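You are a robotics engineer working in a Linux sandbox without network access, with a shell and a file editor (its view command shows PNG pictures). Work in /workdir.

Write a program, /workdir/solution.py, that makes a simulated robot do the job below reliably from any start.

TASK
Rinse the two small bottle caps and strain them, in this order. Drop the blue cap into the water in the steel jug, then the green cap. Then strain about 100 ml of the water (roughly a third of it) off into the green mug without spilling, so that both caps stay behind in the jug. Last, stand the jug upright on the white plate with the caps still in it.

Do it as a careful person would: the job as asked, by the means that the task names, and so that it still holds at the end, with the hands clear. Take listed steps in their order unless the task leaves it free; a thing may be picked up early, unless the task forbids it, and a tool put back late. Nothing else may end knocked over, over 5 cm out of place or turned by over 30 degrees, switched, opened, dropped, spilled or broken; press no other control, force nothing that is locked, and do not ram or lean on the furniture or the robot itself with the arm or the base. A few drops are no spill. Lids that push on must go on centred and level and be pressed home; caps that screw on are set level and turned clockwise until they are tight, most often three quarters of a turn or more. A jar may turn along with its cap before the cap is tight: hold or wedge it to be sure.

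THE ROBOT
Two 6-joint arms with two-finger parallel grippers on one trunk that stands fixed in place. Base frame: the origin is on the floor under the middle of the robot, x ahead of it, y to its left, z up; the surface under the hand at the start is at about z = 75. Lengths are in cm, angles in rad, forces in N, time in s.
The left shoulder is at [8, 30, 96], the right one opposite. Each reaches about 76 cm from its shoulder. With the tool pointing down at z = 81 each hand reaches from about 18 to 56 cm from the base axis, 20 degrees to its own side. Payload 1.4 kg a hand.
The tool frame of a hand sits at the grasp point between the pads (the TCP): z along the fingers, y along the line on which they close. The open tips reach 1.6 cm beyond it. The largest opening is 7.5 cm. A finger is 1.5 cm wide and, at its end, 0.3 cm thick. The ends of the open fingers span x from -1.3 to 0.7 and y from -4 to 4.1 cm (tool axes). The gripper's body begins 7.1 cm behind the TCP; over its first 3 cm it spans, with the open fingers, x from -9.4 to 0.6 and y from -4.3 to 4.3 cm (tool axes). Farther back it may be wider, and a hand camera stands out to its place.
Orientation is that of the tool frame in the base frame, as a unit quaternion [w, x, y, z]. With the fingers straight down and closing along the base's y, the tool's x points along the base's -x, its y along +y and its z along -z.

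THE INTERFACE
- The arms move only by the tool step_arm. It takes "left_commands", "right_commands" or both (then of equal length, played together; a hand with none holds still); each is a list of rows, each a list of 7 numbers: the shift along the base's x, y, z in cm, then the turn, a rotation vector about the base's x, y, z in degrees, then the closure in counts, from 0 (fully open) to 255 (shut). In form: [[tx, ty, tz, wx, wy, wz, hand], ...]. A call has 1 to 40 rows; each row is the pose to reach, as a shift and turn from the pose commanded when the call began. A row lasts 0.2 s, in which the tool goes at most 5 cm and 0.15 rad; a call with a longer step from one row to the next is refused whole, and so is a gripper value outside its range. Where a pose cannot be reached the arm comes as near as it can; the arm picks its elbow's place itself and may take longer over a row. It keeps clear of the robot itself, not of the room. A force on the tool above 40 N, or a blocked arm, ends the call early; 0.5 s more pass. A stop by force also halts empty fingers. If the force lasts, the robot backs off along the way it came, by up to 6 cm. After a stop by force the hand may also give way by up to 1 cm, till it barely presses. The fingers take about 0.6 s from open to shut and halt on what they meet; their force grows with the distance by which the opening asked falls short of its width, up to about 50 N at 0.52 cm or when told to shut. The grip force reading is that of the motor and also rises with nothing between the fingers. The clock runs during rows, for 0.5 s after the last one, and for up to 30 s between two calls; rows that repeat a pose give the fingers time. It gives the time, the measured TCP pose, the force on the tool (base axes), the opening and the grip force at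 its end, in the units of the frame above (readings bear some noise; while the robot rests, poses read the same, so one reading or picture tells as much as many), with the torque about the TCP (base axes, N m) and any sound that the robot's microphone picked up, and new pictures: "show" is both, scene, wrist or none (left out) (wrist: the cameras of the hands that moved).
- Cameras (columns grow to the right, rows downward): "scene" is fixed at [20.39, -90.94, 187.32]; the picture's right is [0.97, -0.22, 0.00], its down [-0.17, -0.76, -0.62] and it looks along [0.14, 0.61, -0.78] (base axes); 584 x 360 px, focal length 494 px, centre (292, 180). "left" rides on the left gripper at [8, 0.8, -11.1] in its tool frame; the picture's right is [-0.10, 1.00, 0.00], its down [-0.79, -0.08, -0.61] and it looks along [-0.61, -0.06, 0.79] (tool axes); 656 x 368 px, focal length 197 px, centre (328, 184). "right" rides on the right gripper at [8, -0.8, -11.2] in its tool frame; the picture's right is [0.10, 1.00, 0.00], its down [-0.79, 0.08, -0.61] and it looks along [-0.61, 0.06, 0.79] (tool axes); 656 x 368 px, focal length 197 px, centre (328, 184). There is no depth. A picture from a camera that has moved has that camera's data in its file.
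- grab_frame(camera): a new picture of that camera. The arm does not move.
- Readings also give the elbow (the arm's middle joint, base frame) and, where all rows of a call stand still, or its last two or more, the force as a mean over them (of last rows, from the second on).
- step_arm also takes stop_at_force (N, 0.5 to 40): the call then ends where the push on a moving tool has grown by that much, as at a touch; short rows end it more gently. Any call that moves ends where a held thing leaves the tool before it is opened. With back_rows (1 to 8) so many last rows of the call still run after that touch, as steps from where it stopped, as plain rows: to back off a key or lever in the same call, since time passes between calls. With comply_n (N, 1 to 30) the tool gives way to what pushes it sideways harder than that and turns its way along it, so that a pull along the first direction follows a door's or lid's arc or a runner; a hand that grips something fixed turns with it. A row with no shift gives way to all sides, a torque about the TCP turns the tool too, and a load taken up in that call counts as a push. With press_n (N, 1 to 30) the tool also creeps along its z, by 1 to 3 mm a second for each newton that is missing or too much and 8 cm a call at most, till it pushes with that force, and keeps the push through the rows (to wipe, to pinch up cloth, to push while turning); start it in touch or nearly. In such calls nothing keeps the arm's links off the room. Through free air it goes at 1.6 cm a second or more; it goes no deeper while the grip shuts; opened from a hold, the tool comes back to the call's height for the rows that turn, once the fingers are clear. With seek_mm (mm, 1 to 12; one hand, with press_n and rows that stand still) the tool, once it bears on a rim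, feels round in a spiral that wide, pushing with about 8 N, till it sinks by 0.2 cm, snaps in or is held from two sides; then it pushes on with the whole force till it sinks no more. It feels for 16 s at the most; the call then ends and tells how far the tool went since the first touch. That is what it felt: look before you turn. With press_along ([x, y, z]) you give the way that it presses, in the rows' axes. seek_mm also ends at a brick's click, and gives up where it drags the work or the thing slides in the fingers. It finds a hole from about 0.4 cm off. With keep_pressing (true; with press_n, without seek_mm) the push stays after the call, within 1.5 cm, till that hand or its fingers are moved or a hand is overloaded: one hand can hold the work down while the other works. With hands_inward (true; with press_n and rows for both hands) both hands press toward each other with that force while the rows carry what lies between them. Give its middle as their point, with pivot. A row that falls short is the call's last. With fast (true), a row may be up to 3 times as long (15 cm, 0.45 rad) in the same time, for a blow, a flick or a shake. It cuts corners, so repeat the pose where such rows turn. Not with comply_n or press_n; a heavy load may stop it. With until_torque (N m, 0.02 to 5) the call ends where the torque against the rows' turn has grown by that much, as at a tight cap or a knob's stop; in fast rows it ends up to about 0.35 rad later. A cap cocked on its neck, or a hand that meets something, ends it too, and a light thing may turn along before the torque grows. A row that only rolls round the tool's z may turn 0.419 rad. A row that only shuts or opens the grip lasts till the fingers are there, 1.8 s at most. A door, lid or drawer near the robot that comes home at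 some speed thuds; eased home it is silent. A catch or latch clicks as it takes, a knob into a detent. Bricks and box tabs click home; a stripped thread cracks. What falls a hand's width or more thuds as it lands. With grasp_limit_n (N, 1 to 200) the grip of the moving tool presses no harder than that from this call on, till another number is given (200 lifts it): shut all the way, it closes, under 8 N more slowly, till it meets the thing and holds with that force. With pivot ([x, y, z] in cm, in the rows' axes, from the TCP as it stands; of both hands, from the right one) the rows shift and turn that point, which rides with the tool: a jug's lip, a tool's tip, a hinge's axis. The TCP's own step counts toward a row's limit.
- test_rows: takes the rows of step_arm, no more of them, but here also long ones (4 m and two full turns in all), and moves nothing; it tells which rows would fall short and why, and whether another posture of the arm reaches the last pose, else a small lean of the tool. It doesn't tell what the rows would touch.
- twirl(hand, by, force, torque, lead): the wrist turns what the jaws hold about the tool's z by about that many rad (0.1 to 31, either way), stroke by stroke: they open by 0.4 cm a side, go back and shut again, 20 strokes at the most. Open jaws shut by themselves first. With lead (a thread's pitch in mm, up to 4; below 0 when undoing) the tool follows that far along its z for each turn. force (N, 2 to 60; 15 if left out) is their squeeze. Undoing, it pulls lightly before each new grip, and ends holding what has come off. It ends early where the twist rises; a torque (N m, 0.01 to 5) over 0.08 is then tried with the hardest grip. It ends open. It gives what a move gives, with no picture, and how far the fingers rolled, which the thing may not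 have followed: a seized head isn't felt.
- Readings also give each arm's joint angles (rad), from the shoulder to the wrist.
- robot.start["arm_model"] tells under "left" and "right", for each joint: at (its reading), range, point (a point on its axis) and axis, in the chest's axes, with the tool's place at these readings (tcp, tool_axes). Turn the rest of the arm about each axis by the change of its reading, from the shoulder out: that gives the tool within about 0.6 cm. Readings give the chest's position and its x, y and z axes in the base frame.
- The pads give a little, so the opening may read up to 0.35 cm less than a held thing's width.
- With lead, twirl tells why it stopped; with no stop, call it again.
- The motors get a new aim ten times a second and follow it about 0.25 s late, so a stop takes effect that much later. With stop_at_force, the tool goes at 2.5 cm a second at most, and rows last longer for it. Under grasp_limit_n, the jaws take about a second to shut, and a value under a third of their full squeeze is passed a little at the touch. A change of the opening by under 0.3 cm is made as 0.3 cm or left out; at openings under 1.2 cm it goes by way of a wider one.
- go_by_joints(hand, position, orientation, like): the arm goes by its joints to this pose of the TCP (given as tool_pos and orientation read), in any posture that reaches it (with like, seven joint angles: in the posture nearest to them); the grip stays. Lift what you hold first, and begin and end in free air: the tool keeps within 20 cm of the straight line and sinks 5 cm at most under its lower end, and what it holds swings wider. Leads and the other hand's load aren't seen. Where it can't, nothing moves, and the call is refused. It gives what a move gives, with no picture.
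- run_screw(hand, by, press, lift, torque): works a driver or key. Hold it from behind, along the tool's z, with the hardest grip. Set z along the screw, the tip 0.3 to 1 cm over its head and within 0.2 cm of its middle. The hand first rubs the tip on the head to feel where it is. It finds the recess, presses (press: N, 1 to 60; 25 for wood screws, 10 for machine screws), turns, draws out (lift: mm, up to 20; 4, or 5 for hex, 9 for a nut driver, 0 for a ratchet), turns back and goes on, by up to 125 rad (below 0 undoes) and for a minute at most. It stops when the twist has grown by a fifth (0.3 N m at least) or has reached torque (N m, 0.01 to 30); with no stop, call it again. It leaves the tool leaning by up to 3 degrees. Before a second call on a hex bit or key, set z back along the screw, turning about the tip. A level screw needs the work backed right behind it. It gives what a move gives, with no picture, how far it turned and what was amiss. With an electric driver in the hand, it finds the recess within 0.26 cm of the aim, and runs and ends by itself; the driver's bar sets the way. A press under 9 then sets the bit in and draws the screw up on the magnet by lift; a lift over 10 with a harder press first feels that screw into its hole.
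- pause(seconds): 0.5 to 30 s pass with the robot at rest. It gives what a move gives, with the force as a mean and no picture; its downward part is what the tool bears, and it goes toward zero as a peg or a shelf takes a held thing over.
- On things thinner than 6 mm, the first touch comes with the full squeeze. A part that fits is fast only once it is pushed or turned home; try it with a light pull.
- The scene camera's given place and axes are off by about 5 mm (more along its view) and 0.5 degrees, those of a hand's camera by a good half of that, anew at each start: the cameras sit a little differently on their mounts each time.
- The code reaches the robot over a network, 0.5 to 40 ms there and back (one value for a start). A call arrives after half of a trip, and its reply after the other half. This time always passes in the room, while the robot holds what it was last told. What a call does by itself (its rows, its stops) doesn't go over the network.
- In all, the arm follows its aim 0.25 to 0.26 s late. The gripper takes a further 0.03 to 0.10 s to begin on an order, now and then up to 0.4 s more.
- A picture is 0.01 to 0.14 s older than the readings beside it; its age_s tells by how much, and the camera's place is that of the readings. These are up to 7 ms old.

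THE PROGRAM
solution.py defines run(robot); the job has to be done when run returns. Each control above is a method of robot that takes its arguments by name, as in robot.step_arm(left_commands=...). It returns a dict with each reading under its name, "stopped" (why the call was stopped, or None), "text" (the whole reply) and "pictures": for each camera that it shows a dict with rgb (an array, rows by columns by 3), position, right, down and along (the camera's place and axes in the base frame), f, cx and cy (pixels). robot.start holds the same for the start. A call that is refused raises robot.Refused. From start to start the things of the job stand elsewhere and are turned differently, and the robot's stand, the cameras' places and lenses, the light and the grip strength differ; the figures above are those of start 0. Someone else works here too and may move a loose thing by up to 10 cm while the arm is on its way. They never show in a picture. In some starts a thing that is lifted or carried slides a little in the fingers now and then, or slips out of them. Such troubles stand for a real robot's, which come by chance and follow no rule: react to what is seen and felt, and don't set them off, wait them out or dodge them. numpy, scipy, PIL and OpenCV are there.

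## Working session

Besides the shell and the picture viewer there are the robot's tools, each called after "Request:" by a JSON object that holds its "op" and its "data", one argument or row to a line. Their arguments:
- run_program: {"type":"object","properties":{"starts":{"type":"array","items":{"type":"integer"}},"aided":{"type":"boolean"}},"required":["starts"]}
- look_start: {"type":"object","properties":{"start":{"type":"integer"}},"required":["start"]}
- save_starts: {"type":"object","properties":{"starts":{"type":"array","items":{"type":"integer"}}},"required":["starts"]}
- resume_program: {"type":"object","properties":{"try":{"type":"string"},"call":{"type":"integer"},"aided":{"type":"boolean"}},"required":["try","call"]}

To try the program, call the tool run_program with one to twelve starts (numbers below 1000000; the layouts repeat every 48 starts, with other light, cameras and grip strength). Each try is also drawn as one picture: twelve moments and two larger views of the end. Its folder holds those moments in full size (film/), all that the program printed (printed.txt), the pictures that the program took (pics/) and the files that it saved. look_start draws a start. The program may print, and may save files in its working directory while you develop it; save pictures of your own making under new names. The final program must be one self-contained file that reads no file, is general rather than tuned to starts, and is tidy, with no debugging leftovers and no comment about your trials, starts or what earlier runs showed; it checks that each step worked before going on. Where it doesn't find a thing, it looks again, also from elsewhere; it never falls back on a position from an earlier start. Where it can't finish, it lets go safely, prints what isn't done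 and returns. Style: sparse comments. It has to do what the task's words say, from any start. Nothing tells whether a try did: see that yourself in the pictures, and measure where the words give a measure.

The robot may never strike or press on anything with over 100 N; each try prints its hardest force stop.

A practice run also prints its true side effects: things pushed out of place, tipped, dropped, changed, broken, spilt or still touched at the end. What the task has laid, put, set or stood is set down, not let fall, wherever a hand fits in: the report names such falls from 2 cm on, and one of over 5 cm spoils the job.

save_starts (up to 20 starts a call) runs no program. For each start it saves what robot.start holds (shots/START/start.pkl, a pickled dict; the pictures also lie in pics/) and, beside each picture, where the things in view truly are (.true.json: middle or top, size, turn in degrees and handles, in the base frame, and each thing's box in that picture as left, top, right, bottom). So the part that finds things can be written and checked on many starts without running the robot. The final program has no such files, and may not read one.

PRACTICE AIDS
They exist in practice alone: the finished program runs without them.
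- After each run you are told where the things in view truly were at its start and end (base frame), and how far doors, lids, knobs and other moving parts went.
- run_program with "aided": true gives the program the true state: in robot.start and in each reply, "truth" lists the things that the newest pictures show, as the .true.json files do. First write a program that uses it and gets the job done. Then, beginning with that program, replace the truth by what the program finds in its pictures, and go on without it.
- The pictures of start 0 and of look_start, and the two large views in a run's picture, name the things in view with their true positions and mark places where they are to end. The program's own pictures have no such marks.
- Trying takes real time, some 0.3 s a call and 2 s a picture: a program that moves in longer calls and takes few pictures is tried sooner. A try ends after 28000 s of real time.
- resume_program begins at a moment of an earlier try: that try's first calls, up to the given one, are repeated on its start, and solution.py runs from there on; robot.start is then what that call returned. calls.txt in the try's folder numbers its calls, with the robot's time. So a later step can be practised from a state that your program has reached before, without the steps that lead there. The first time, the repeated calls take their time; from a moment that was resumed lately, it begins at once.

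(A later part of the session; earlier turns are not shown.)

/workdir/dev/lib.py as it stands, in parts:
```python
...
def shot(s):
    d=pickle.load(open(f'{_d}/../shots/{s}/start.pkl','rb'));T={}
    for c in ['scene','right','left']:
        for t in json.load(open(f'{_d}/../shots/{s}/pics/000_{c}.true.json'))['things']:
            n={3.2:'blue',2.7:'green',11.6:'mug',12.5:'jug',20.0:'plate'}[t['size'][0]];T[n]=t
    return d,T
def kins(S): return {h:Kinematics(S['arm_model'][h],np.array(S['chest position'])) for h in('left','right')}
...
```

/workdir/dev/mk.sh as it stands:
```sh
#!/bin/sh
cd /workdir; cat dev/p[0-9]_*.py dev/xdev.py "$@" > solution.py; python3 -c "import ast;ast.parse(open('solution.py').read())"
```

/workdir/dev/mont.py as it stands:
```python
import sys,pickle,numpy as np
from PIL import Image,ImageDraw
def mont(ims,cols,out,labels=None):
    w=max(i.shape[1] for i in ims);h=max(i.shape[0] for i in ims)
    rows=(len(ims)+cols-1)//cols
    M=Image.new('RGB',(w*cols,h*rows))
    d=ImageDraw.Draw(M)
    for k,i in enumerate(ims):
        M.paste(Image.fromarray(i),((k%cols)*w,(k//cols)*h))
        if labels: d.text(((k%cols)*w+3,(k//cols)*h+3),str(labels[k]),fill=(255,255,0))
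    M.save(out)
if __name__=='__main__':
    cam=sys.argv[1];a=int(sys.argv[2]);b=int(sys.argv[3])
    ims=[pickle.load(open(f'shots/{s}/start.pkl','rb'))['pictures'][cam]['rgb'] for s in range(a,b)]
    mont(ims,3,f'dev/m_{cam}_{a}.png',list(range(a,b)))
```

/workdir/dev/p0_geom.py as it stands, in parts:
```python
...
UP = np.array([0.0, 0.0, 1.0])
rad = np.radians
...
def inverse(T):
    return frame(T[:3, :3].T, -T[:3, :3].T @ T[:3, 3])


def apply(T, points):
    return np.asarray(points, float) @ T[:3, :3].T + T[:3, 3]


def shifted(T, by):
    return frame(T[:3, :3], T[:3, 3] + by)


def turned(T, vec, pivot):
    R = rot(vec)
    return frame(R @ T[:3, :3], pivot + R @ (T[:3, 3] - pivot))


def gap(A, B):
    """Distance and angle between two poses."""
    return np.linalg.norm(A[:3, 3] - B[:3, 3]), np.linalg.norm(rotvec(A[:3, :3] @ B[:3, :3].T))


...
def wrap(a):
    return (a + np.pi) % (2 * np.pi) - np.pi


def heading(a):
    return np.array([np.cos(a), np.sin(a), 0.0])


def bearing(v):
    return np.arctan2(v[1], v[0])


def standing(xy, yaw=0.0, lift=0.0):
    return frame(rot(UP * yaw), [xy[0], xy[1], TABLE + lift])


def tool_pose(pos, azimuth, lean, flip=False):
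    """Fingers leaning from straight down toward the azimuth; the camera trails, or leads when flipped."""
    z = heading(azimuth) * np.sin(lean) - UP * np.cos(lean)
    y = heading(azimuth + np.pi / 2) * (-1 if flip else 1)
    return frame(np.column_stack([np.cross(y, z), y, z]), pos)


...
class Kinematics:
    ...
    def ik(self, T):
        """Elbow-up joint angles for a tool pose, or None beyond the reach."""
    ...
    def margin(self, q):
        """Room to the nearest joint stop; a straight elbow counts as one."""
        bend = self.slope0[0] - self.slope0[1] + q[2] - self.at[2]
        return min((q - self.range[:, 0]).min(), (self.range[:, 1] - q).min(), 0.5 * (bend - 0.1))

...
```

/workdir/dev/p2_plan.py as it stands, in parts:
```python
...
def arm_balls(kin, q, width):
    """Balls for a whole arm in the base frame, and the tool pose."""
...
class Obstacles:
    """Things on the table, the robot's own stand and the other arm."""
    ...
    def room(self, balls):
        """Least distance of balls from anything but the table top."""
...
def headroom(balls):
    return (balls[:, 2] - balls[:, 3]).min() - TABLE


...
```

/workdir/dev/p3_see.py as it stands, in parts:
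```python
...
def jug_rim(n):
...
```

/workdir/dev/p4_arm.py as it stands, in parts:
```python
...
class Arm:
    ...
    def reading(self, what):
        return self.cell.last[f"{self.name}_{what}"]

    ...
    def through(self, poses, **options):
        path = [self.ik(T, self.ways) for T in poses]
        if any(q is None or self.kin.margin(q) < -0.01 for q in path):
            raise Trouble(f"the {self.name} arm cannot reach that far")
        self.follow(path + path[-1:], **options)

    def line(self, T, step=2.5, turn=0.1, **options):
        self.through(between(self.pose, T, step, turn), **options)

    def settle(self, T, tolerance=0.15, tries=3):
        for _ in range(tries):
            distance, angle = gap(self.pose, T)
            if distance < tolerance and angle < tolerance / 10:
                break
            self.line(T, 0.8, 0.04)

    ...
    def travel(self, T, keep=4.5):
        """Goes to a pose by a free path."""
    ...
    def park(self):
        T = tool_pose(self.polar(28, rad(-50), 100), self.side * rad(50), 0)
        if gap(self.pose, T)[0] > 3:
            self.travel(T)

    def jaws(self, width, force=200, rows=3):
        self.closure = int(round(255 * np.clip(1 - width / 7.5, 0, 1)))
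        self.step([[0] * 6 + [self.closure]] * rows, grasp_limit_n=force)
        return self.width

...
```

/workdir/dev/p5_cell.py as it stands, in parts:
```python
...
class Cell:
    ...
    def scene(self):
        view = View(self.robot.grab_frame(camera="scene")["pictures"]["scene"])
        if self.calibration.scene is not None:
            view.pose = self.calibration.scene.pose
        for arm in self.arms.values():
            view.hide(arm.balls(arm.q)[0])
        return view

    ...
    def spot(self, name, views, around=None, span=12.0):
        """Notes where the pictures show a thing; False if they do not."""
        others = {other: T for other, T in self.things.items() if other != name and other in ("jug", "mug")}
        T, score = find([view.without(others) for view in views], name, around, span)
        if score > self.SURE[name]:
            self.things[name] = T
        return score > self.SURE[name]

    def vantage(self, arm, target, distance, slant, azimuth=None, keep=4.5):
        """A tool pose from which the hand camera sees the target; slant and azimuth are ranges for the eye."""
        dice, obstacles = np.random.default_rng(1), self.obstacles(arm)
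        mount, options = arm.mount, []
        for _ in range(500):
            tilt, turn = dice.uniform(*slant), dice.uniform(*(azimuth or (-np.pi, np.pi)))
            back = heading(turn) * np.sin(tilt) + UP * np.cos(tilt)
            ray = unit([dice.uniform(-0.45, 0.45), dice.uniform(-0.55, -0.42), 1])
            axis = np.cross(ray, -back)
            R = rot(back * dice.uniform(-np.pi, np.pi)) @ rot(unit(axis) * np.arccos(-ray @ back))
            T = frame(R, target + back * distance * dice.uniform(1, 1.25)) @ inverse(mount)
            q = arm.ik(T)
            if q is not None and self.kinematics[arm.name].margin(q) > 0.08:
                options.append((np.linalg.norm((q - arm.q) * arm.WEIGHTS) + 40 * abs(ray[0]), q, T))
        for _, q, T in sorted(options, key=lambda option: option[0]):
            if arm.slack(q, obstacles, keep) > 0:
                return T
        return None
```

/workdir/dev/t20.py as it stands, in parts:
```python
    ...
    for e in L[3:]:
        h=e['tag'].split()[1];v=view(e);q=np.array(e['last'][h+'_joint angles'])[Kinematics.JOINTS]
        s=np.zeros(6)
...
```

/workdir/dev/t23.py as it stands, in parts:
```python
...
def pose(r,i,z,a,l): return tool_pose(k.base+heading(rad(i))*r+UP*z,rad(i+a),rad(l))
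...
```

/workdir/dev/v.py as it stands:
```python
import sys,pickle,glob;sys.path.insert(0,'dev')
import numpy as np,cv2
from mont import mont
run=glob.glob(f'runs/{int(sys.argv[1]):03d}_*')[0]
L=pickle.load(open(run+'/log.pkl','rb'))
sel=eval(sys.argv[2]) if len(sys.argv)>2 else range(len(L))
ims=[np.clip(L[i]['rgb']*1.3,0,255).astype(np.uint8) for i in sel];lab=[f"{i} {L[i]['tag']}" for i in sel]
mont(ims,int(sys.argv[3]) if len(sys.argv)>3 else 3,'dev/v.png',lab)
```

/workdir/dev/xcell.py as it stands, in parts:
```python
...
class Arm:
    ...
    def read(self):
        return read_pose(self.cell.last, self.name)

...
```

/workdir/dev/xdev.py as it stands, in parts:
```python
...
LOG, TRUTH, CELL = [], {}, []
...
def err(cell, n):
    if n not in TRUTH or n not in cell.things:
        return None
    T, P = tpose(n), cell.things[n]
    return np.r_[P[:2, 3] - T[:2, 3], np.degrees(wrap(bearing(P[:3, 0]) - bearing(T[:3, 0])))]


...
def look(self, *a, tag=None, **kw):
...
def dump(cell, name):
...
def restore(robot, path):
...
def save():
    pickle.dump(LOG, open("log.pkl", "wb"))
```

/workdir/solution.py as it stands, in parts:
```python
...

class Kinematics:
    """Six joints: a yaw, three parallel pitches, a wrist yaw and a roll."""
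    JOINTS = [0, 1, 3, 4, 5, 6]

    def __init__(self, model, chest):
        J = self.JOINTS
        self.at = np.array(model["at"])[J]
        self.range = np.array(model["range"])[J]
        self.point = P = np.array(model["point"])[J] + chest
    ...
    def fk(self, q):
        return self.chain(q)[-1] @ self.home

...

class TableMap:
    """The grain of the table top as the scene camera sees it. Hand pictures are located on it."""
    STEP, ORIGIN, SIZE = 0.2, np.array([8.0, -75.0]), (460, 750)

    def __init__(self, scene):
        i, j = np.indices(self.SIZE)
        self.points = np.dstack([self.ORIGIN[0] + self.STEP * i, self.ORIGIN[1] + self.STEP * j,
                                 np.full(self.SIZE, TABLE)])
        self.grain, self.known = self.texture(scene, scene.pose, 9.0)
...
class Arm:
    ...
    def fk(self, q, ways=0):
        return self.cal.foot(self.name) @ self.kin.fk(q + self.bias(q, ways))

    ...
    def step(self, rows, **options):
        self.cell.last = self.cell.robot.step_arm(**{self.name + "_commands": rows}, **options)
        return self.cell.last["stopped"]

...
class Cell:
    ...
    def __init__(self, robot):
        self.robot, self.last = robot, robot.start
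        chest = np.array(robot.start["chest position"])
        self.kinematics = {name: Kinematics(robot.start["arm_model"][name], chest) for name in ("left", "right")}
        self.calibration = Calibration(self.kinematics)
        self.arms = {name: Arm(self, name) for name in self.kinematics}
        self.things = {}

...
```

View /workdir/dev/v.png

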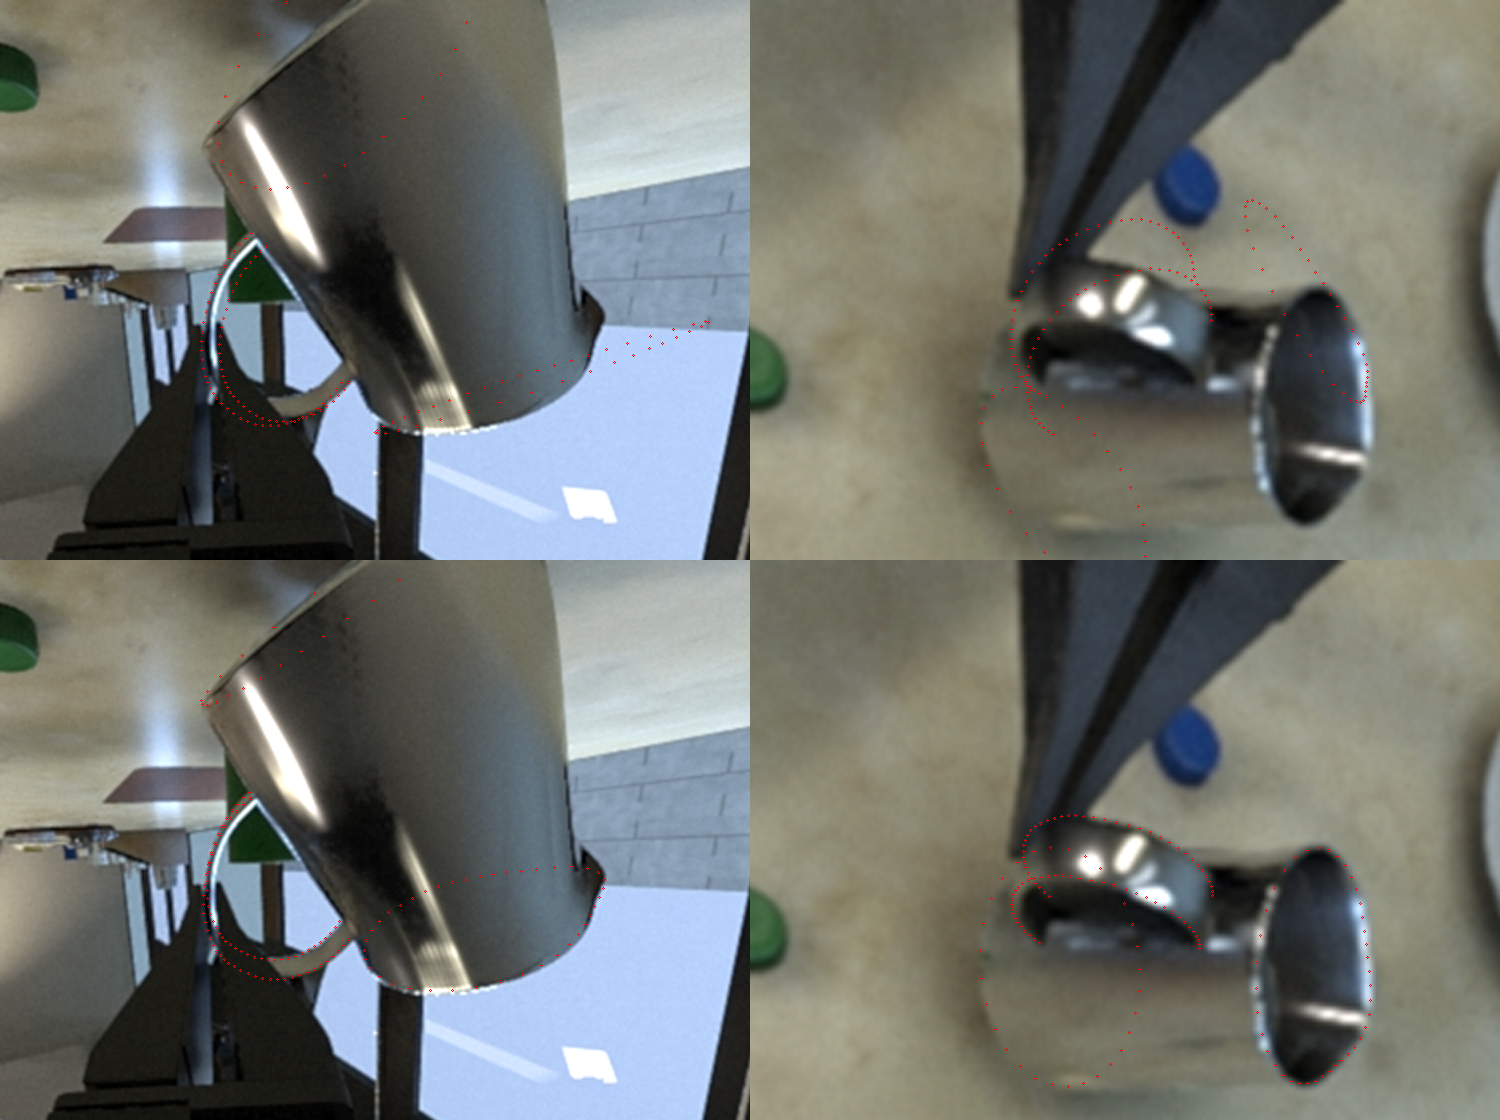

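```bash
cd /workdir; cat > dev/t28.py <<'E'
import sys;sys.path.insert(0,'dev')
from lib import *
def tp(T,n):
    t=T[n];c=np.array(t['centre'])-heading(rad(t['yaw']))*(1.85 if n in('jug','mug') else 0);return standing(c,rad(t['yaw']))
d,T=shot(0);K=kins(d)
obs=Obstacles({},np.array([[0,200,0,1.]]))
def ok(k,T,low=0.3):
    q=k.ik(T)
    if q is None or k.margin(q)<0.03:return False
    b=arm_balls(k,q,2.5)[0]
    return headroom(b)>low and obs.room(b[:-10])>1
G={}
for l,r,h in[(75,6,7.9),(55,6.5,4.8),(30,7,5.8),(15,7.4,6.2)]:G[f'e{l}']=tool_pose([r,0,h],np.pi,rad(l))
for l,r,h in[(-30,7,7.5),(-15,6.4,5.4),(0,5.7,5),(30,6.3,5.2)]:G[f'f{l}']=tool_pose([r,0,h],np.pi,rad(l),True)
if __name__=='__main__':
  for s in range(36):
    d,T=shot(s)
    if 'jug' not in T: print(s,'no jug');continue
    J=tp(T,'jug');o=[]
    for h,k in K.items():
        v=J[:3,3]-k.base;o.append('%s D%2.0f az%4.0f %-22s'%(h[0],np.hypot(*v[:2]),np.degrees(wrap(bearing(-J[:3,0])-bearing(v))),','.join(n for n,g in G.items() if ok(k,J@g) and ok(k,shifted(J@g,UP*3)))))
    D=lambda n:' '.join('%2.0f'%np.hypot(*(tp(T,n)[:2,3]-k.base[:2])) for k in K.values()) if n in T else '-'
    print('%2d'%s,*o,'mug',D('mug'),'plate',D('plate'),'yaw',T['jug']['yaw'])
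E
python3 dev/t28.py
```

```text
 0 l D61 az  72                        r D34 az   0 e30,e15                mug 82 41 plate 68 67 yaw -165.0
 1 l D48 az 124 f-30,f-15              r D42 az  41 e75,e55,e30,e15        mug 72 40 plate 62 63 yaw -102.0
 2 l D48 az 108 f-30,f-15,f0           r D65 az  45 e75,e55                mug 65 55 plate 64 95 yaw -90.0
 3 l D58 az 121                        r D57 az  58 e75,e55,e30,f30        mug 73 54 plate 70 81 yaw -91.0
 4 l D56 az-161                        r D42 az 126 f-30,f-15,f0           mug 76 44 plate 68 68 yaw -28.0
 5 l D50 az  39 e75,e55,e30,e15        r D41 az -42 e75,e55,e30,e15        mug 71 41 plate 65 70 yaw 172.0
 6 l D46 az  60 e75,e55,e30,e15,f-15,f0,f30 r D52 az -15 e75,e55,e30,e15        mug 63 47 plate 53 86 yaw -153.0
 7 l D59 az-109                        r D45 az-178 f-30,f-15              mug 79 47 plate 64 75 yaw 26.0
 8 l D40 az 116 f-30,f-15,f0           r D67 az  54 e75                    mug 51 55 plate 53 89 yaw -73.0
 9 l D37 az  27 e15                    r D51 az -57 e15,f0,f30             mug 51 40 plate 53 70 yaw 175.0
10 l D39 az 116 f-30,f-15,f0           r D54 az  37 e75,e55,e30,e15        mug 57 44 plate 53 81 yaw -93.0
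11 l D45 az 174 f-30,f-15              r D53 az  99                        mug 75 64 plate 42 74 yaw -38.0
12 l D46 az 175 f-30,f-15              r D58 az 105                        mug 61 49 plate 65 93 yaw -31.0
13 l D54 az -39 e75,e55,e30,e15        r D56 az-104                        mug 66 55 plate 67 89 yaw 110.0
14 l D41 az-120 f-30,f-15,f0           r D55 az 164                        mug 63 46 plate 47 87 yaw 32.0
15 l D46 az  12 e75,e55,e30,e15        r D49 az -66 e75,e55,e30,e15,f-15,f0,f30 mug 61 44 plate 52 83 yaw 155.0
16 l D52 az-171 f-30                   r D55 az 120                        mug 65 52 plate 68 87 yaw -23.0
17 l D43 az -70 e55,e30,e15,f-30,f-15,f0,f30 r D56 az-144                        mug 55 53 plate 51 91 yaw 83.0
18 l D53 az 137                        r D50 az  66 e75,e55,e30,e15,f-15,f0,f30 mug 69 47 plate 66 69 yaw -81.0
19 l D50 az-158 f-30                   r D52 az 129 f-30                   mug 63 49 plate 55 82 yaw -13.0
20 l D66 az 104                        r D62 az  48 e75,e55                mug 82 62 plate 77 95 yaw -107.0
21 l D56 az  43 e75,e55,e30,e15        r D40 az -33 e75,e55,e30,e15        mug 70 42 plate 50 80 yaw 173.0
22 l D54 az 107                        r D56 az  41 e75,e55,e30,e15        mug 75 51 plate 72 84 yaw -104.0
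23 l D47 az  87 e30,e15,f-30,f-15,f0,f30 r D62 az  23 e75,e55,e30            mug 64 54 plate 69 89 yaw -113.0
24 l D49 az  35 e75,e55,e30,e15        r D54 az -36 e75,e55,e30,e15        mug 59 48 plate 50 85 yaw -176.0
25 l D52 az-122 f-30                   r D45 az 162 f-30,f-15              mug 67 42 plate 55 71 yaw 15.0
26 l D52 az-180 f-30                   r D55 az 112                        mug 67 48 plate 55 77 yaw -32.0
27 l D48 az 178 f-30                   r D55 az 108                        mug 67 51 plate 52 86 yaw -31.0
28 l D54 az -87                        r D51 az-157 f-30                   mug 69 49 plate 57 83 yaw 56.0
29 l D63 az  19 e75,e55,e30            r D42 az -47 e75,e55,e30,e15,f30    mug 80 44 plate 69 70 yaw 149.0
30 l D64 az -39 e75,e55                r D60 az -97                        mug 81 61 plate 75 81 yaw 109.0
31 l D61 az -17 e75,e55,e30,e15        r D45 az -84 e30,e15,f-30,f-15,f0,f30 mug 77 48 plate 47 67 yaw 117.0
32 l D51 az  97 f-30,f-15              r D51 az  25 e75,e55,e30,e15        mug 72 44 plate 58 78 yaw -119.0
33 l D54 az 149                        r D43 az  73 e55,e30,e15,f-30,f-15,f0,f30 mug 68 40 plate 54 75 yaw -77.0
34 l D55 az-123                        r D51 az 168 f-30                   mug 76 48 plate 67 82 yaw 19.0
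35 l D45 az -19 e75,e55,e30,e15        r D54 az -93                        mug 59 45 plate 57 83 yaw 130.0
```

```bash
cd /workdir; cat > dev/t29.py <<'E'
import sys;sys.path.insert(0,'dev')
from lib import *
from t28 import K,ok
k=K['right'];RIM=jug_rim(90)[0]
def pour(c,az,skew,th):
    J=standing([0,0],az+np.pi+skew);J=turned(J,heading(az+np.pi/2)*th,J[:3,3])
    P=apply(J,RIM);lip=P[np.argmax(P@heading(az)-0*P[:,2])]
    goal=np.r_[c[:2]-heading(az)[:2]*np.interp(th,rad([0,35]),[5,1.5]),np.interp(th,rad([0,35,60]),[88,88.5,87])]
    return shifted(J,goal-lip)
for l,r,h in[(55,6.5,4.8),(65,6.2,5.8),(75,6,7.9),(82,5.9,9.2)]:
    g=tool_pose([r,0,h],np.pi,rad(l))
    for sk in(0,15,25,35):
        row=[]
        for D in range(32,76,3):
            c=k.base+heading(0.4)*D
            p=[y for y in range(-120,121,10) if all(ok(k,pour(c,rad(y)+.4,rad(sk),rad(t))@g) for t in(0,35,50,64))]
            row.append('%d[%d:%d]'%(D,p[0],p[-1]) if p else '')
        print(l,sk,*row)
E
python3 dev/t29.py
```

```text
55 0 32[40:50] 35[30:50] 38[20:60] 41[-60:60] 44[-60:60] 47[-70:70]         
55 15 32[20:30] 35[20:40] 38[10:30] 41[-80:20] 44[-80:0] 47[-80:-10] 50[-80:-20] 53[-80:-40] 56[-70:-60]      
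55 25 32[20:20] 35[10:10] 38[-90:10] 41[-90:0] 44[-90:-10] 47[-90:-10] 50[-90:-20] 53[-90:-30] 56[-80:-40] 59[-80:-50]     
55 35  35[0:0] 38[-100:0] 41[-100:-10] 44[-100:-10] 47[-100:-20] 50[-100:-20] 53[-100:-30] 56[-90:-30] 59[-90:-40] 62[-80:-50] 65[-80:-70]   
65 0 32[40:40] 35[30:40] 38[30:50] 41[20:50] 44[-60:60] 47[-60:60] 50[-50:50] 53[-10:10]       
65 15 32[20:20] 35[20:30] 38[10:30] 41[-70:30] 44[-70:20] 47[-80:10] 50[-80:0] 53[-80:-10] 56[-70:-20]      
65 25  35[10:20] 38[10:20] 41[-80:10] 44[-80:10] 47[-90:0] 50[-90:-10] 53[-80:-10] 56[-80:-20] 59[-80:-30] 62[-80:-50]    
65 35  35[0:10] 38[-90:0] 41[-90:0] 44[-100:0] 47[-100:-10] 50[-100:-10] 53[-90:-20] 56[-90:-20] 59[-90:-30] 62[-90:-40] 65[-80:-50]   
75 0  35[30:30] 38[30:40] 41[-50:50] 44[-50:50] 47[-50:50] 50[-60:60] 53[-40:40] 56[-10:10]      
75 15  35[20:20] 38[20:30] 41[20:30] 44[-70:30] 47[-70:20] 50[-70:20] 53[-70:10] 56[-70:-10] 59[-60:-30]     
75 25  35[10:10] 38[10:20] 41[-70:20] 44[-80:20] 47[-80:10] 50[-80:0] 53[-80:0] 56[-80:-10] 59[-80:-20] 62[-80:-40]    
75 35  35[0:0] 38[0:10] 41[-80:10] 44[-90:0] 47[-90:0] 50[-90:0] 53[-90:-10] 56[-90:-10] 59[-90:-20] 62[-90:-30] 65[-80:-40] 68[-80:-60]  
82 0  35[30:30] 38[30:30] 41[30:40] 44[-40:40] 47[-50:50] 50[-50:50] 53[-50:50] 56[-30:30]      
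82 15   38[20:20] 41[20:30] 44[-60:30] 47[-60:30] 50[-70:20] 53[-70:10] 56[-70:0] 59[-70:-10]     
82 25   38[10:10] 41[-70:20] 44[-70:20] 47[-70:20] 50[-80:10] 53[-80:0] 56[-80:0] 59[-80:-10] 62[-80:-30] 65[-60:-50]   
82 35   38[0:0] 41[-80:10] 44[-80:10] 47[-90:10] 50[-90:0] 53[-90:0] 56[-90:-10] 59[-90:-20] 62[-90:-20] 65[-90:-30] 68[-80:-50]  
```

```bash
cd /workdir; cat > dev/x6.py <<'E'


def run(robot):
    cell = restore(robot, "/workdir/runs/007_start6/s1.pkl")
    try:
        go(cell)
    finally:
        save()


def off(arm, T):
    return arm.pose[:3, 3] - T[:3, 3], round(np.degrees(gap(arm.pose, T)[1]), 2)


def jt():
    t = TRUTH["jug"]
    return t["centre"], t["yaw"], t["tilt"], t.get("handles")


def pour_pose(c, az, skew, th):
    J = standing([0, 0], az + np.pi + skew)
    J = turned(J, heading(az + np.pi / 2) * th, J[:3, 3])
    P = apply(J, jug_rim(90)[0])
    lip = P[np.argmax(P @ heading(az))]
    goal = np.r_[c[:2] - heading(az)[:2] * np.interp(th, rad([0, 15, 40]), [6.5, 5.5, 1.5]), np.interp(th, rad([0, 40, 60]), [88, 88.7, 87])]
    return shifted(J, goal - lip)


def go(cell):
    L, R = cell.arms["left"], cell.arms["right"]
    J = cell.things["jug"]
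    for sl, az in ((8, 100), (22, 100), (35, 100), (30, 180)):
        L.travel(cell.vantage(L, apply(J, [0, 0, 9]), 15, (rad(sl - 3), rad(sl + 3)), (rad(az - 30), rad(az + 30))))
        L.look(tag="jug %d" % sl)
    M = cell.things["mug"]
    L.travel(cell.vantage(L, apply(M, [0, 0, 8]), 24, (rad(15), rad(22)), (rad(20), rad(90))))
    L.look(tag="mug")
    L.travel(cell.vantage(L, apply(J, [0, 0, 9]), 24, (rad(30), rad(40)), (rad(70), rad(110))))
    G = tool_pose([6.2, 0, 5.9], np.pi, rad(65))
    T = J @ G
    pre = J @ shifted(G, [4, 0, 3])
    R.jaws(4.5)
    R.travel(shifted(pre, UP * 6))
    print(cell.spot("jug", [L.look(), R.look()], J[:3, 3], 4), err(cell, "jug"))
    J = cell.things["jug"]
    T = J @ G
    pre = J @ shifted(G, [4, 0, 3])
    R.line(pre, 1.5); R.look(tag="pre")
    R.line(T, 0.8); R.settle(T); print("in", off(R, T), R.reading("force")); print(jt())
    print("width", R.jaws(0, rows=5), R.reading("grip_force"), off(R, T))
    R.look(learn=False, tag="shut"); print(jt())
    R.load = 0.45, apply(inverse(G), [0, 0, 4])
    U = shifted(T, UP * 4)
    R.line(U, 0.6); print("up", off(R, U), R.width); R.settle(U); print("up", off(R, U), R.reading("force"), R.reading("moment"))
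    R.look(learn=False, tag="up"); L.look(learn=False, tag="up"); print(jt())
    cell.robot.pause(seconds=10)
    L.look(learn=False, tag="wait"); print(jt(), R.width)
    az = bearing(M[:3, 3] - R.kin.base) - rad(35)
    U = shifted(T, UP * 12)
    L.park()
    R.line(U, 1.2)
    P = pour_pose(M[:3, 3], az, 0, 0) @ G
    R.line(shifted(P, UP * (U[2, 3] - P[2, 3])), 1.5, 0.06); R.line(P, 1)
    print("at mug", off(R, P))
    R.through([pour_pose(M[:3, 3], az, 0, rad(t)) @ G for t in range(2, 42, 2)])
    P = pour_pose(M[:3, 3], az, 0, rad(40)) @ G
    print("40", off(R, P)); R.settle(P); print("40", off(R, P))
    L.travel(cell.vantage(L, apply(M, [0, 0, 8]), 24, (rad(15), rad(25)), (az - 1.2, az + 1.2)))
    L.look(tag="t40"); R.look(learn=False); print(jt())
    dump(cell, "s3")
    for t in range(44, 68, 3):
        P = pour_pose(M[:3, 3], az, 0, rad(t)) @ G
        R.line(P, 0.3, 0.01)
        L.look(learn=False, tag="t%d" % t)
        print(t, off(R, P), round(np.degrees(np.arccos((R.pose @ inverse(G))[2, 2])), 1), jt(), cell.last.get("sound"))
        cell.robot.pause(seconds=3)
        L.look(learn=False, tag="t%d later" % t)
    cell.scene()
    R.through([pour_pose(M[:3, 3], az, 0, rad(t)) @ G for t in range(63, 0, -3)])
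    L.look(tag="after"); print(jt())
E
dev/mk.sh dev/x6.py
```

```text
(no output)
```

Request:
{"op": "resume_program", "data": {
  "try": "007_start6",
  "call": 40,
  "aided": true
}}

```text
start 6: the program crashed; ended at 113 s after 0 calls; force stops 0; side effects: none; picture: runs/009_start6/film.png
truly, at the start (base frame, cm): lid middle [37.0, 19.1, 75.6], turned -90.0 degrees; steel milk jug middle [42.5, 4.1, 80.5], turned -153.0 degrees; lid middle [31.0, -1.9, 75.5], turned -90.0 degrees; mug middle [50.0, -16.6, 79.7], turned -89.0 degrees; side plate middle [58.4, 37.9, 76.0], turned -142.0 degrees
truly, at the end (base frame, cm): lid middle [37.0, 19.1, 75.6], turned -90.0 degrees; steel milk jug middle [42.5, 4.1, 80.5], turned -153.0 degrees; lid middle [31.0, -1.9, 75.5], turned -90.0 degrees; mug middle [50.0, -16.6, 79.7], turned -89.0 degrees; side plate middle [58.4, 37.9, 76.0], turned -142.0 degrees
Traceback (most recent call last):
  File "solution.py", line 1022, in run
    go(cell)
    ~~^^^^^^
  File "solution.py", line 1049, in go
    L.travel(cell.vantage(L, apply(J, [0, 0, 9]), 15, (rad(sl - 3), rad(sl + 3)), (rad(az - 30), rad(az + 30))))
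    ~~~~~~~~^^^^^^^^^^^^^^^^^^^^^^^^^^^^^^^^^^^^^^^^^^^^^^^^^^^^^^^^^^^^^^^^^^^^^^^^^^^^^^^^^^^^^^^^^^^^^^^^^^^^
  File "solution.py", line 794, in travel
    start, goal = self.q, self.ik(T)
                          ~~~~~~~^^^
  File "solution.py", line 722, in ik
    q = self.kin.ik(inverse(self.cal.foot(self.name)) @ T)
                    ~~~~~~~~~~~~~~~~~~~~~~~~~~~~~~~~~~^~~
ValueError: matmul: Input operand 1 does not have enough dimensions (has 0, gufunc core with signature (n?,k),(k,m?)->(n?,m?) requires 1)
```

```bash
cd /workdir; sed -i 's/apply(J, \[0, 0, 9\]), 15,/apply(J, [0, 0, 9]), 18.5,/; s/(rad(az - 30), rad(az + 30))))/(rad(az - 50), rad(az + 50)), keep=3))/' dev/x6.py; dev/mk.sh dev/x6.py
cat > dev/fake.py <<'E'
"""Kinematic stand-in for the robot, to catch plain bugs before a run."""
import sys;sys.path.insert(0,'dev')
import pickle,numpy as np
from scipy.spatial.transform import Rotation
ns={};exec(compile(open('solution.py').read(),'solution.py','exec'),ns)
class Fake:
    def __init__(s,start):
        s.start=start;s.r=dict(start);s.K={h:ns['Kinematics'](start['arm_model'][h],np.array(start['chest position'])) for h in('left','right')}
        s.C={h:s.K[h].fk(np.array(start[h+'_joint angles'])[[0,1,3,4,5,6]]) for h in s.K}
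    def put(s,h,q):
        s.r[h+'_joint angles']=list(np.insert(q,2,0));s.C[h]=s.K[h].fk(q)
    def step_arm(s,**kw):
        for h in s.K:
            if h+'_commands' in kw:
                rows=kw[h+'_commands'];assert len(rows)<=40;x=np.array(rows[-1]);C=s.C[h]
                s.put(h,s.K[h].ik(ns['frame'](ns['rot'](np.radians(x[3:6]))@C[:3,:3],C[:3,3]+x[:3])));s.r[h+'_gripper_width']=max(7.5*(1-x[6]/255),1.4)
        s.r['stopped']=None;return dict(s.r)
    def pause(s,seconds):return dict(s.r)
    def grab_frame(s,camera):return dict(pictures=s.start['pictures'])
st=pickle.load(open(f'shots/{sys.argv[1]}/start.pkl','rb'));f=Fake(st)
if len(sys.argv)>2:
    for h,sd in(('left',1),('right',-1)):
        k=f.K[h];f.put(h,k.ik(ns['tool_pose'](k.base+ns['heading'](sd*.87)*28+[0,0,100],sd*.87,0)))
    f.start=dict(f.r)
ns['TableMap'].locate=lambda *a:None
import os;os.chdir('/tmp');ns['run'](f)
E
python3 dev/fake.py 6 parked 2>&1 | tail -20
```

```text
at mug (array([-0.05, -0.09, -0.37]), np.float64(0.5))
40 (array([-0.05,  0.07,  0.01]), np.float64(0.53))
40 (array([-0.05,  0.07,  0.01]), np.float64(0.53))
Traceback (most recent call last):
  File "/workdir/dev/fake.py", line 26, in <module>
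    import os;os.chdir('/tmp');ns['run'](f)
                               ~~~~~~~~~^^^
  File "solution.py", line 1022, in run
    go(cell)
    ~~^^^^^^
  File "solution.py", line 1084, in go
    L.travel(cell.vantage(L, apply(M, [0, 0, 8]), 24, (rad(15), rad(25)), (az - 1.2, az + 1.2)))
    ~~~~~~~~^^^^^^^^^^^^^^^^^^^^^^^^^^^^^^^^^^^^^^^^^^^^^^^^^^^^^^^^^^^^^^^^^^^^^^^^^^^^^^^^^^^^
  File "solution.py", line 794, in travel
    start, goal = self.q, self.ik(T)
                          ~~~~~~~^^^
  File "solution.py", line 722, in ik
    q = self.kin.ik(inverse(self.cal.foot(self.name)) @ T)
                    ~~~~~~~~~~~~~~~~~~~~~~~~~~~~~~~~~~^~~
ValueError: matmul: Input operand 1 does not have enough dimensions (has 0, gufunc core with signature (n?,k),(k,m?)->(n?,m?) requires 1)
```

```bash
cd /workdir; python3 - <<'E'
s=open('dev/p5_cell.py').read()
s=s.replace("range(500)","range(2000)").replace("dice.uniform(-0.45, 0.45)","dice.uniform(-1, 1)")
open('dev/p5_cell.py','w').write(s)
s=open('dev/x6.py').read()
s=s.replace("24, (rad(15), rad(25)), (az - 1.2, az + 1.2)))","20, (rad(20), rad(33)), (az - 1.5, az + 1.9), keep=3), keep=3)")
open('dev/x6.py','w').write(s)
E
dev/mk.sh dev/x6.py; python3 dev/fake.py 6 parked 2>&1 | tail -5
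```

```text
59 (array([-0.02, -0.02, -0.  ]), np.float64(0.09)) 59.0 ([42.5, 4.1, 80.5], -153.0, 0, [[37.0, 1.4, 82.0]]) None
62 (array([-0.04, -0.03,  0.  ]), np.float64(0.12)) 62.1 ([42.5, 4.1, 80.5], -153.0, 0, [[37.0, 1.4, 82.0]]) None
65 (array([-0.08, -0.04,  0.01]), np.float64(0.22)) 65.2 ([42.5, 4.1, 80.5], -153.0, 0, [[37.0, 1.4, 82.0]]) None
   look 31 left not located
([42.5, 4.1, 80.5], -153.0, 0, [[37.0, 1.4, 82.0]])
```

Request:
{"op": "resume_program", "data": {
  "try": "007_start6",
  "call": 40,
  "aided": true
}}

```text
start 6: the program ran to its end; ended at 259 s after 75 calls; force stops 0; side effects: milk jug is still touched; picture: runs/010_start6/film.png
truly, at the start (base frame, cm): lid middle [37.0, 19.1, 75.6], turned -90.0 degrees; steel milk jug middle [42.5, 4.1, 80.5], turned -153.0 degrees; lid middle [31.0, -1.9, 75.5], turned -90.0 degrees; mug middle [50.0, -16.6, 79.7], turned -89.0 degrees; side plate middle [58.4, 37.9, 76.0], turned -142.0 degrees
truly, at the end (base frame, cm): lid middle [37.0, 19.1, 75.6], turned -90.0 degrees; steel milk jug middle [36.7, -11.6, 82.0], turned 167.0 degrees; lid middle [31.0, -1.9, 75.5], turned -90.0 degrees; mug middle [50.0, -16.6, 79.7], turned -88.0 degrees; side plate middle [58.4, 37.9, 76.0], turned -142.0 degrees
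   look 6 right not located
False [-0.8   0.28 -1.84]
   look 7 right not located
in (array([ 0.06, -0.02,  0.  ]), np.float64(0.11)) [-1.2, -2.1, 2.3]
([42.5, 4.1, 80.5], -153.0, 0, [[37.0, 1.4, 82.0]])
width 1.26 53.4 (array([0.07, 0.05, 0.  ]), np.float64(0.25))
([42.5, 4.2, 80.5], -155.0, 0, [[36.9, 1.6, 82.0]])
up (array([-1.2 , -1.34, -3.09]), np.float64(6.74)) 1.26
up (array([ 0.17, -0.01, -0.01]), np.float64(0.35)) [3.2, 3.2, -6.8] [-0.2, 0.25, 0.02]
([42.5, 4.4, 84.7], -155.0, 1, [[37.0, 1.8, 86.1]])
([42.4, 4.4, 84.7], -155.0, 1, [[36.9, 1.8, 86.1]]) 1.26
at mug (array([-0.23, -0.39,  0.74]), np.float64(1.36))
40 (array([-0.17,  0.14,  0.57]), np.float64(3.91))
40 (array([ 0.01, -0.  , -0.01]), np.float64(0.24))
([40.7, -12.4, 88.7], 164.0, 40, [[37.2, -11.4, 93.7]])
== dumped s3 at call 81 time 208.3
44 (array([-0.01, -0.01, -0.03]), np.float64(0.27)) 44.0 ([40.7, -12.3, 88.9], 165.0, 44, [[37.5, -11.5, 94.2]]) None
47 (array([0.11, 0.01, 0.1 ]), np.float64(0.72)) 46.3 ([40.9, -12.1, 89.2], 164.0, 46, [[37.9, -11.3, 94.7]]) None
50 (array([0.15, 0.03, 0.05]), np.float64(0.62)) 50.0 ([40.9, -12.3, 89.3], 164.0, 50, [[38.3, -11.6, 95.0]]) None
53 (array([0.15, 0.08, 0.16]), np.float64(0.43)) 52.6 ([41.0, -12.1, 89.6], 164.0, 53, [[38.6, -11.4, 95.3]]) None
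56 (array([ 0.16, -0.02,  0.06]), np.float64(0.48)) 55.6 ([41.1, -12.4, 89.7], 165.0, 56, [[39.0, -11.9, 95.6]]) None
59 (array([0.15, 0.02, 0.06]), np.float64(0.6)) 58.5 ([41.2, -12.4, 89.9], 165.0, 59, [[39.4, -11.9, 95.9]]) None
62 (array([0.16, 0.01, 0.11]), np.float64(0.26)) 61.9 ([41.4, -12.2, 90.3], 164.0, 62, [[39.9, -11.8, 96.3]]) None
65 (array([0.09, 0.04, 0.22]), np.float64(0.22)) 64.8 ([41.5, -12.5, 90.7], 165.0, 65, [[40.3, -12.2, 96.9]]) None
([36.7, -11.6, 82.0], 167.0, 6, [[31.0, -10.2, 84.1]])
```

```bash
cd /workdir; python3 - <<'E'
import pickle
L=pickle.load(open('runs/010_start6/log.pkl','rb'));print([(i,e['tag']) for i,e in enumerate(L)])
E
python3 dev/v.py 10 "[0,1,2,3,4,5,7,9,10,12,13,30]" 3
```

```text
[(0, 'jug 8'), (1, 'jug 22'), (2, 'jug 35'), (3, 'jug 30'), (4, 'mug'), (5, 'left'), (6, 'right'), (7, 'pre'), (8, 'shut'), (9, 'up'), (10, 'up'), (11, 'wait'), (12, 't40'), (13, 'right'), (14, 't44'), (15, 't44 later'), (16, 't47'), (17, 't47 later'), (18, 't50'), (19, 't50 later'), (20, 't53'), (21, 't53 later'), (22, 't56'), (23, 't56 later'), (24, 't59'), (25, 't59 later'), (26, 't62'), (27, 't62 later'), (28, 't65'), (29, 't65 later'), (30, 'scene'), (31, 'after')]
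```

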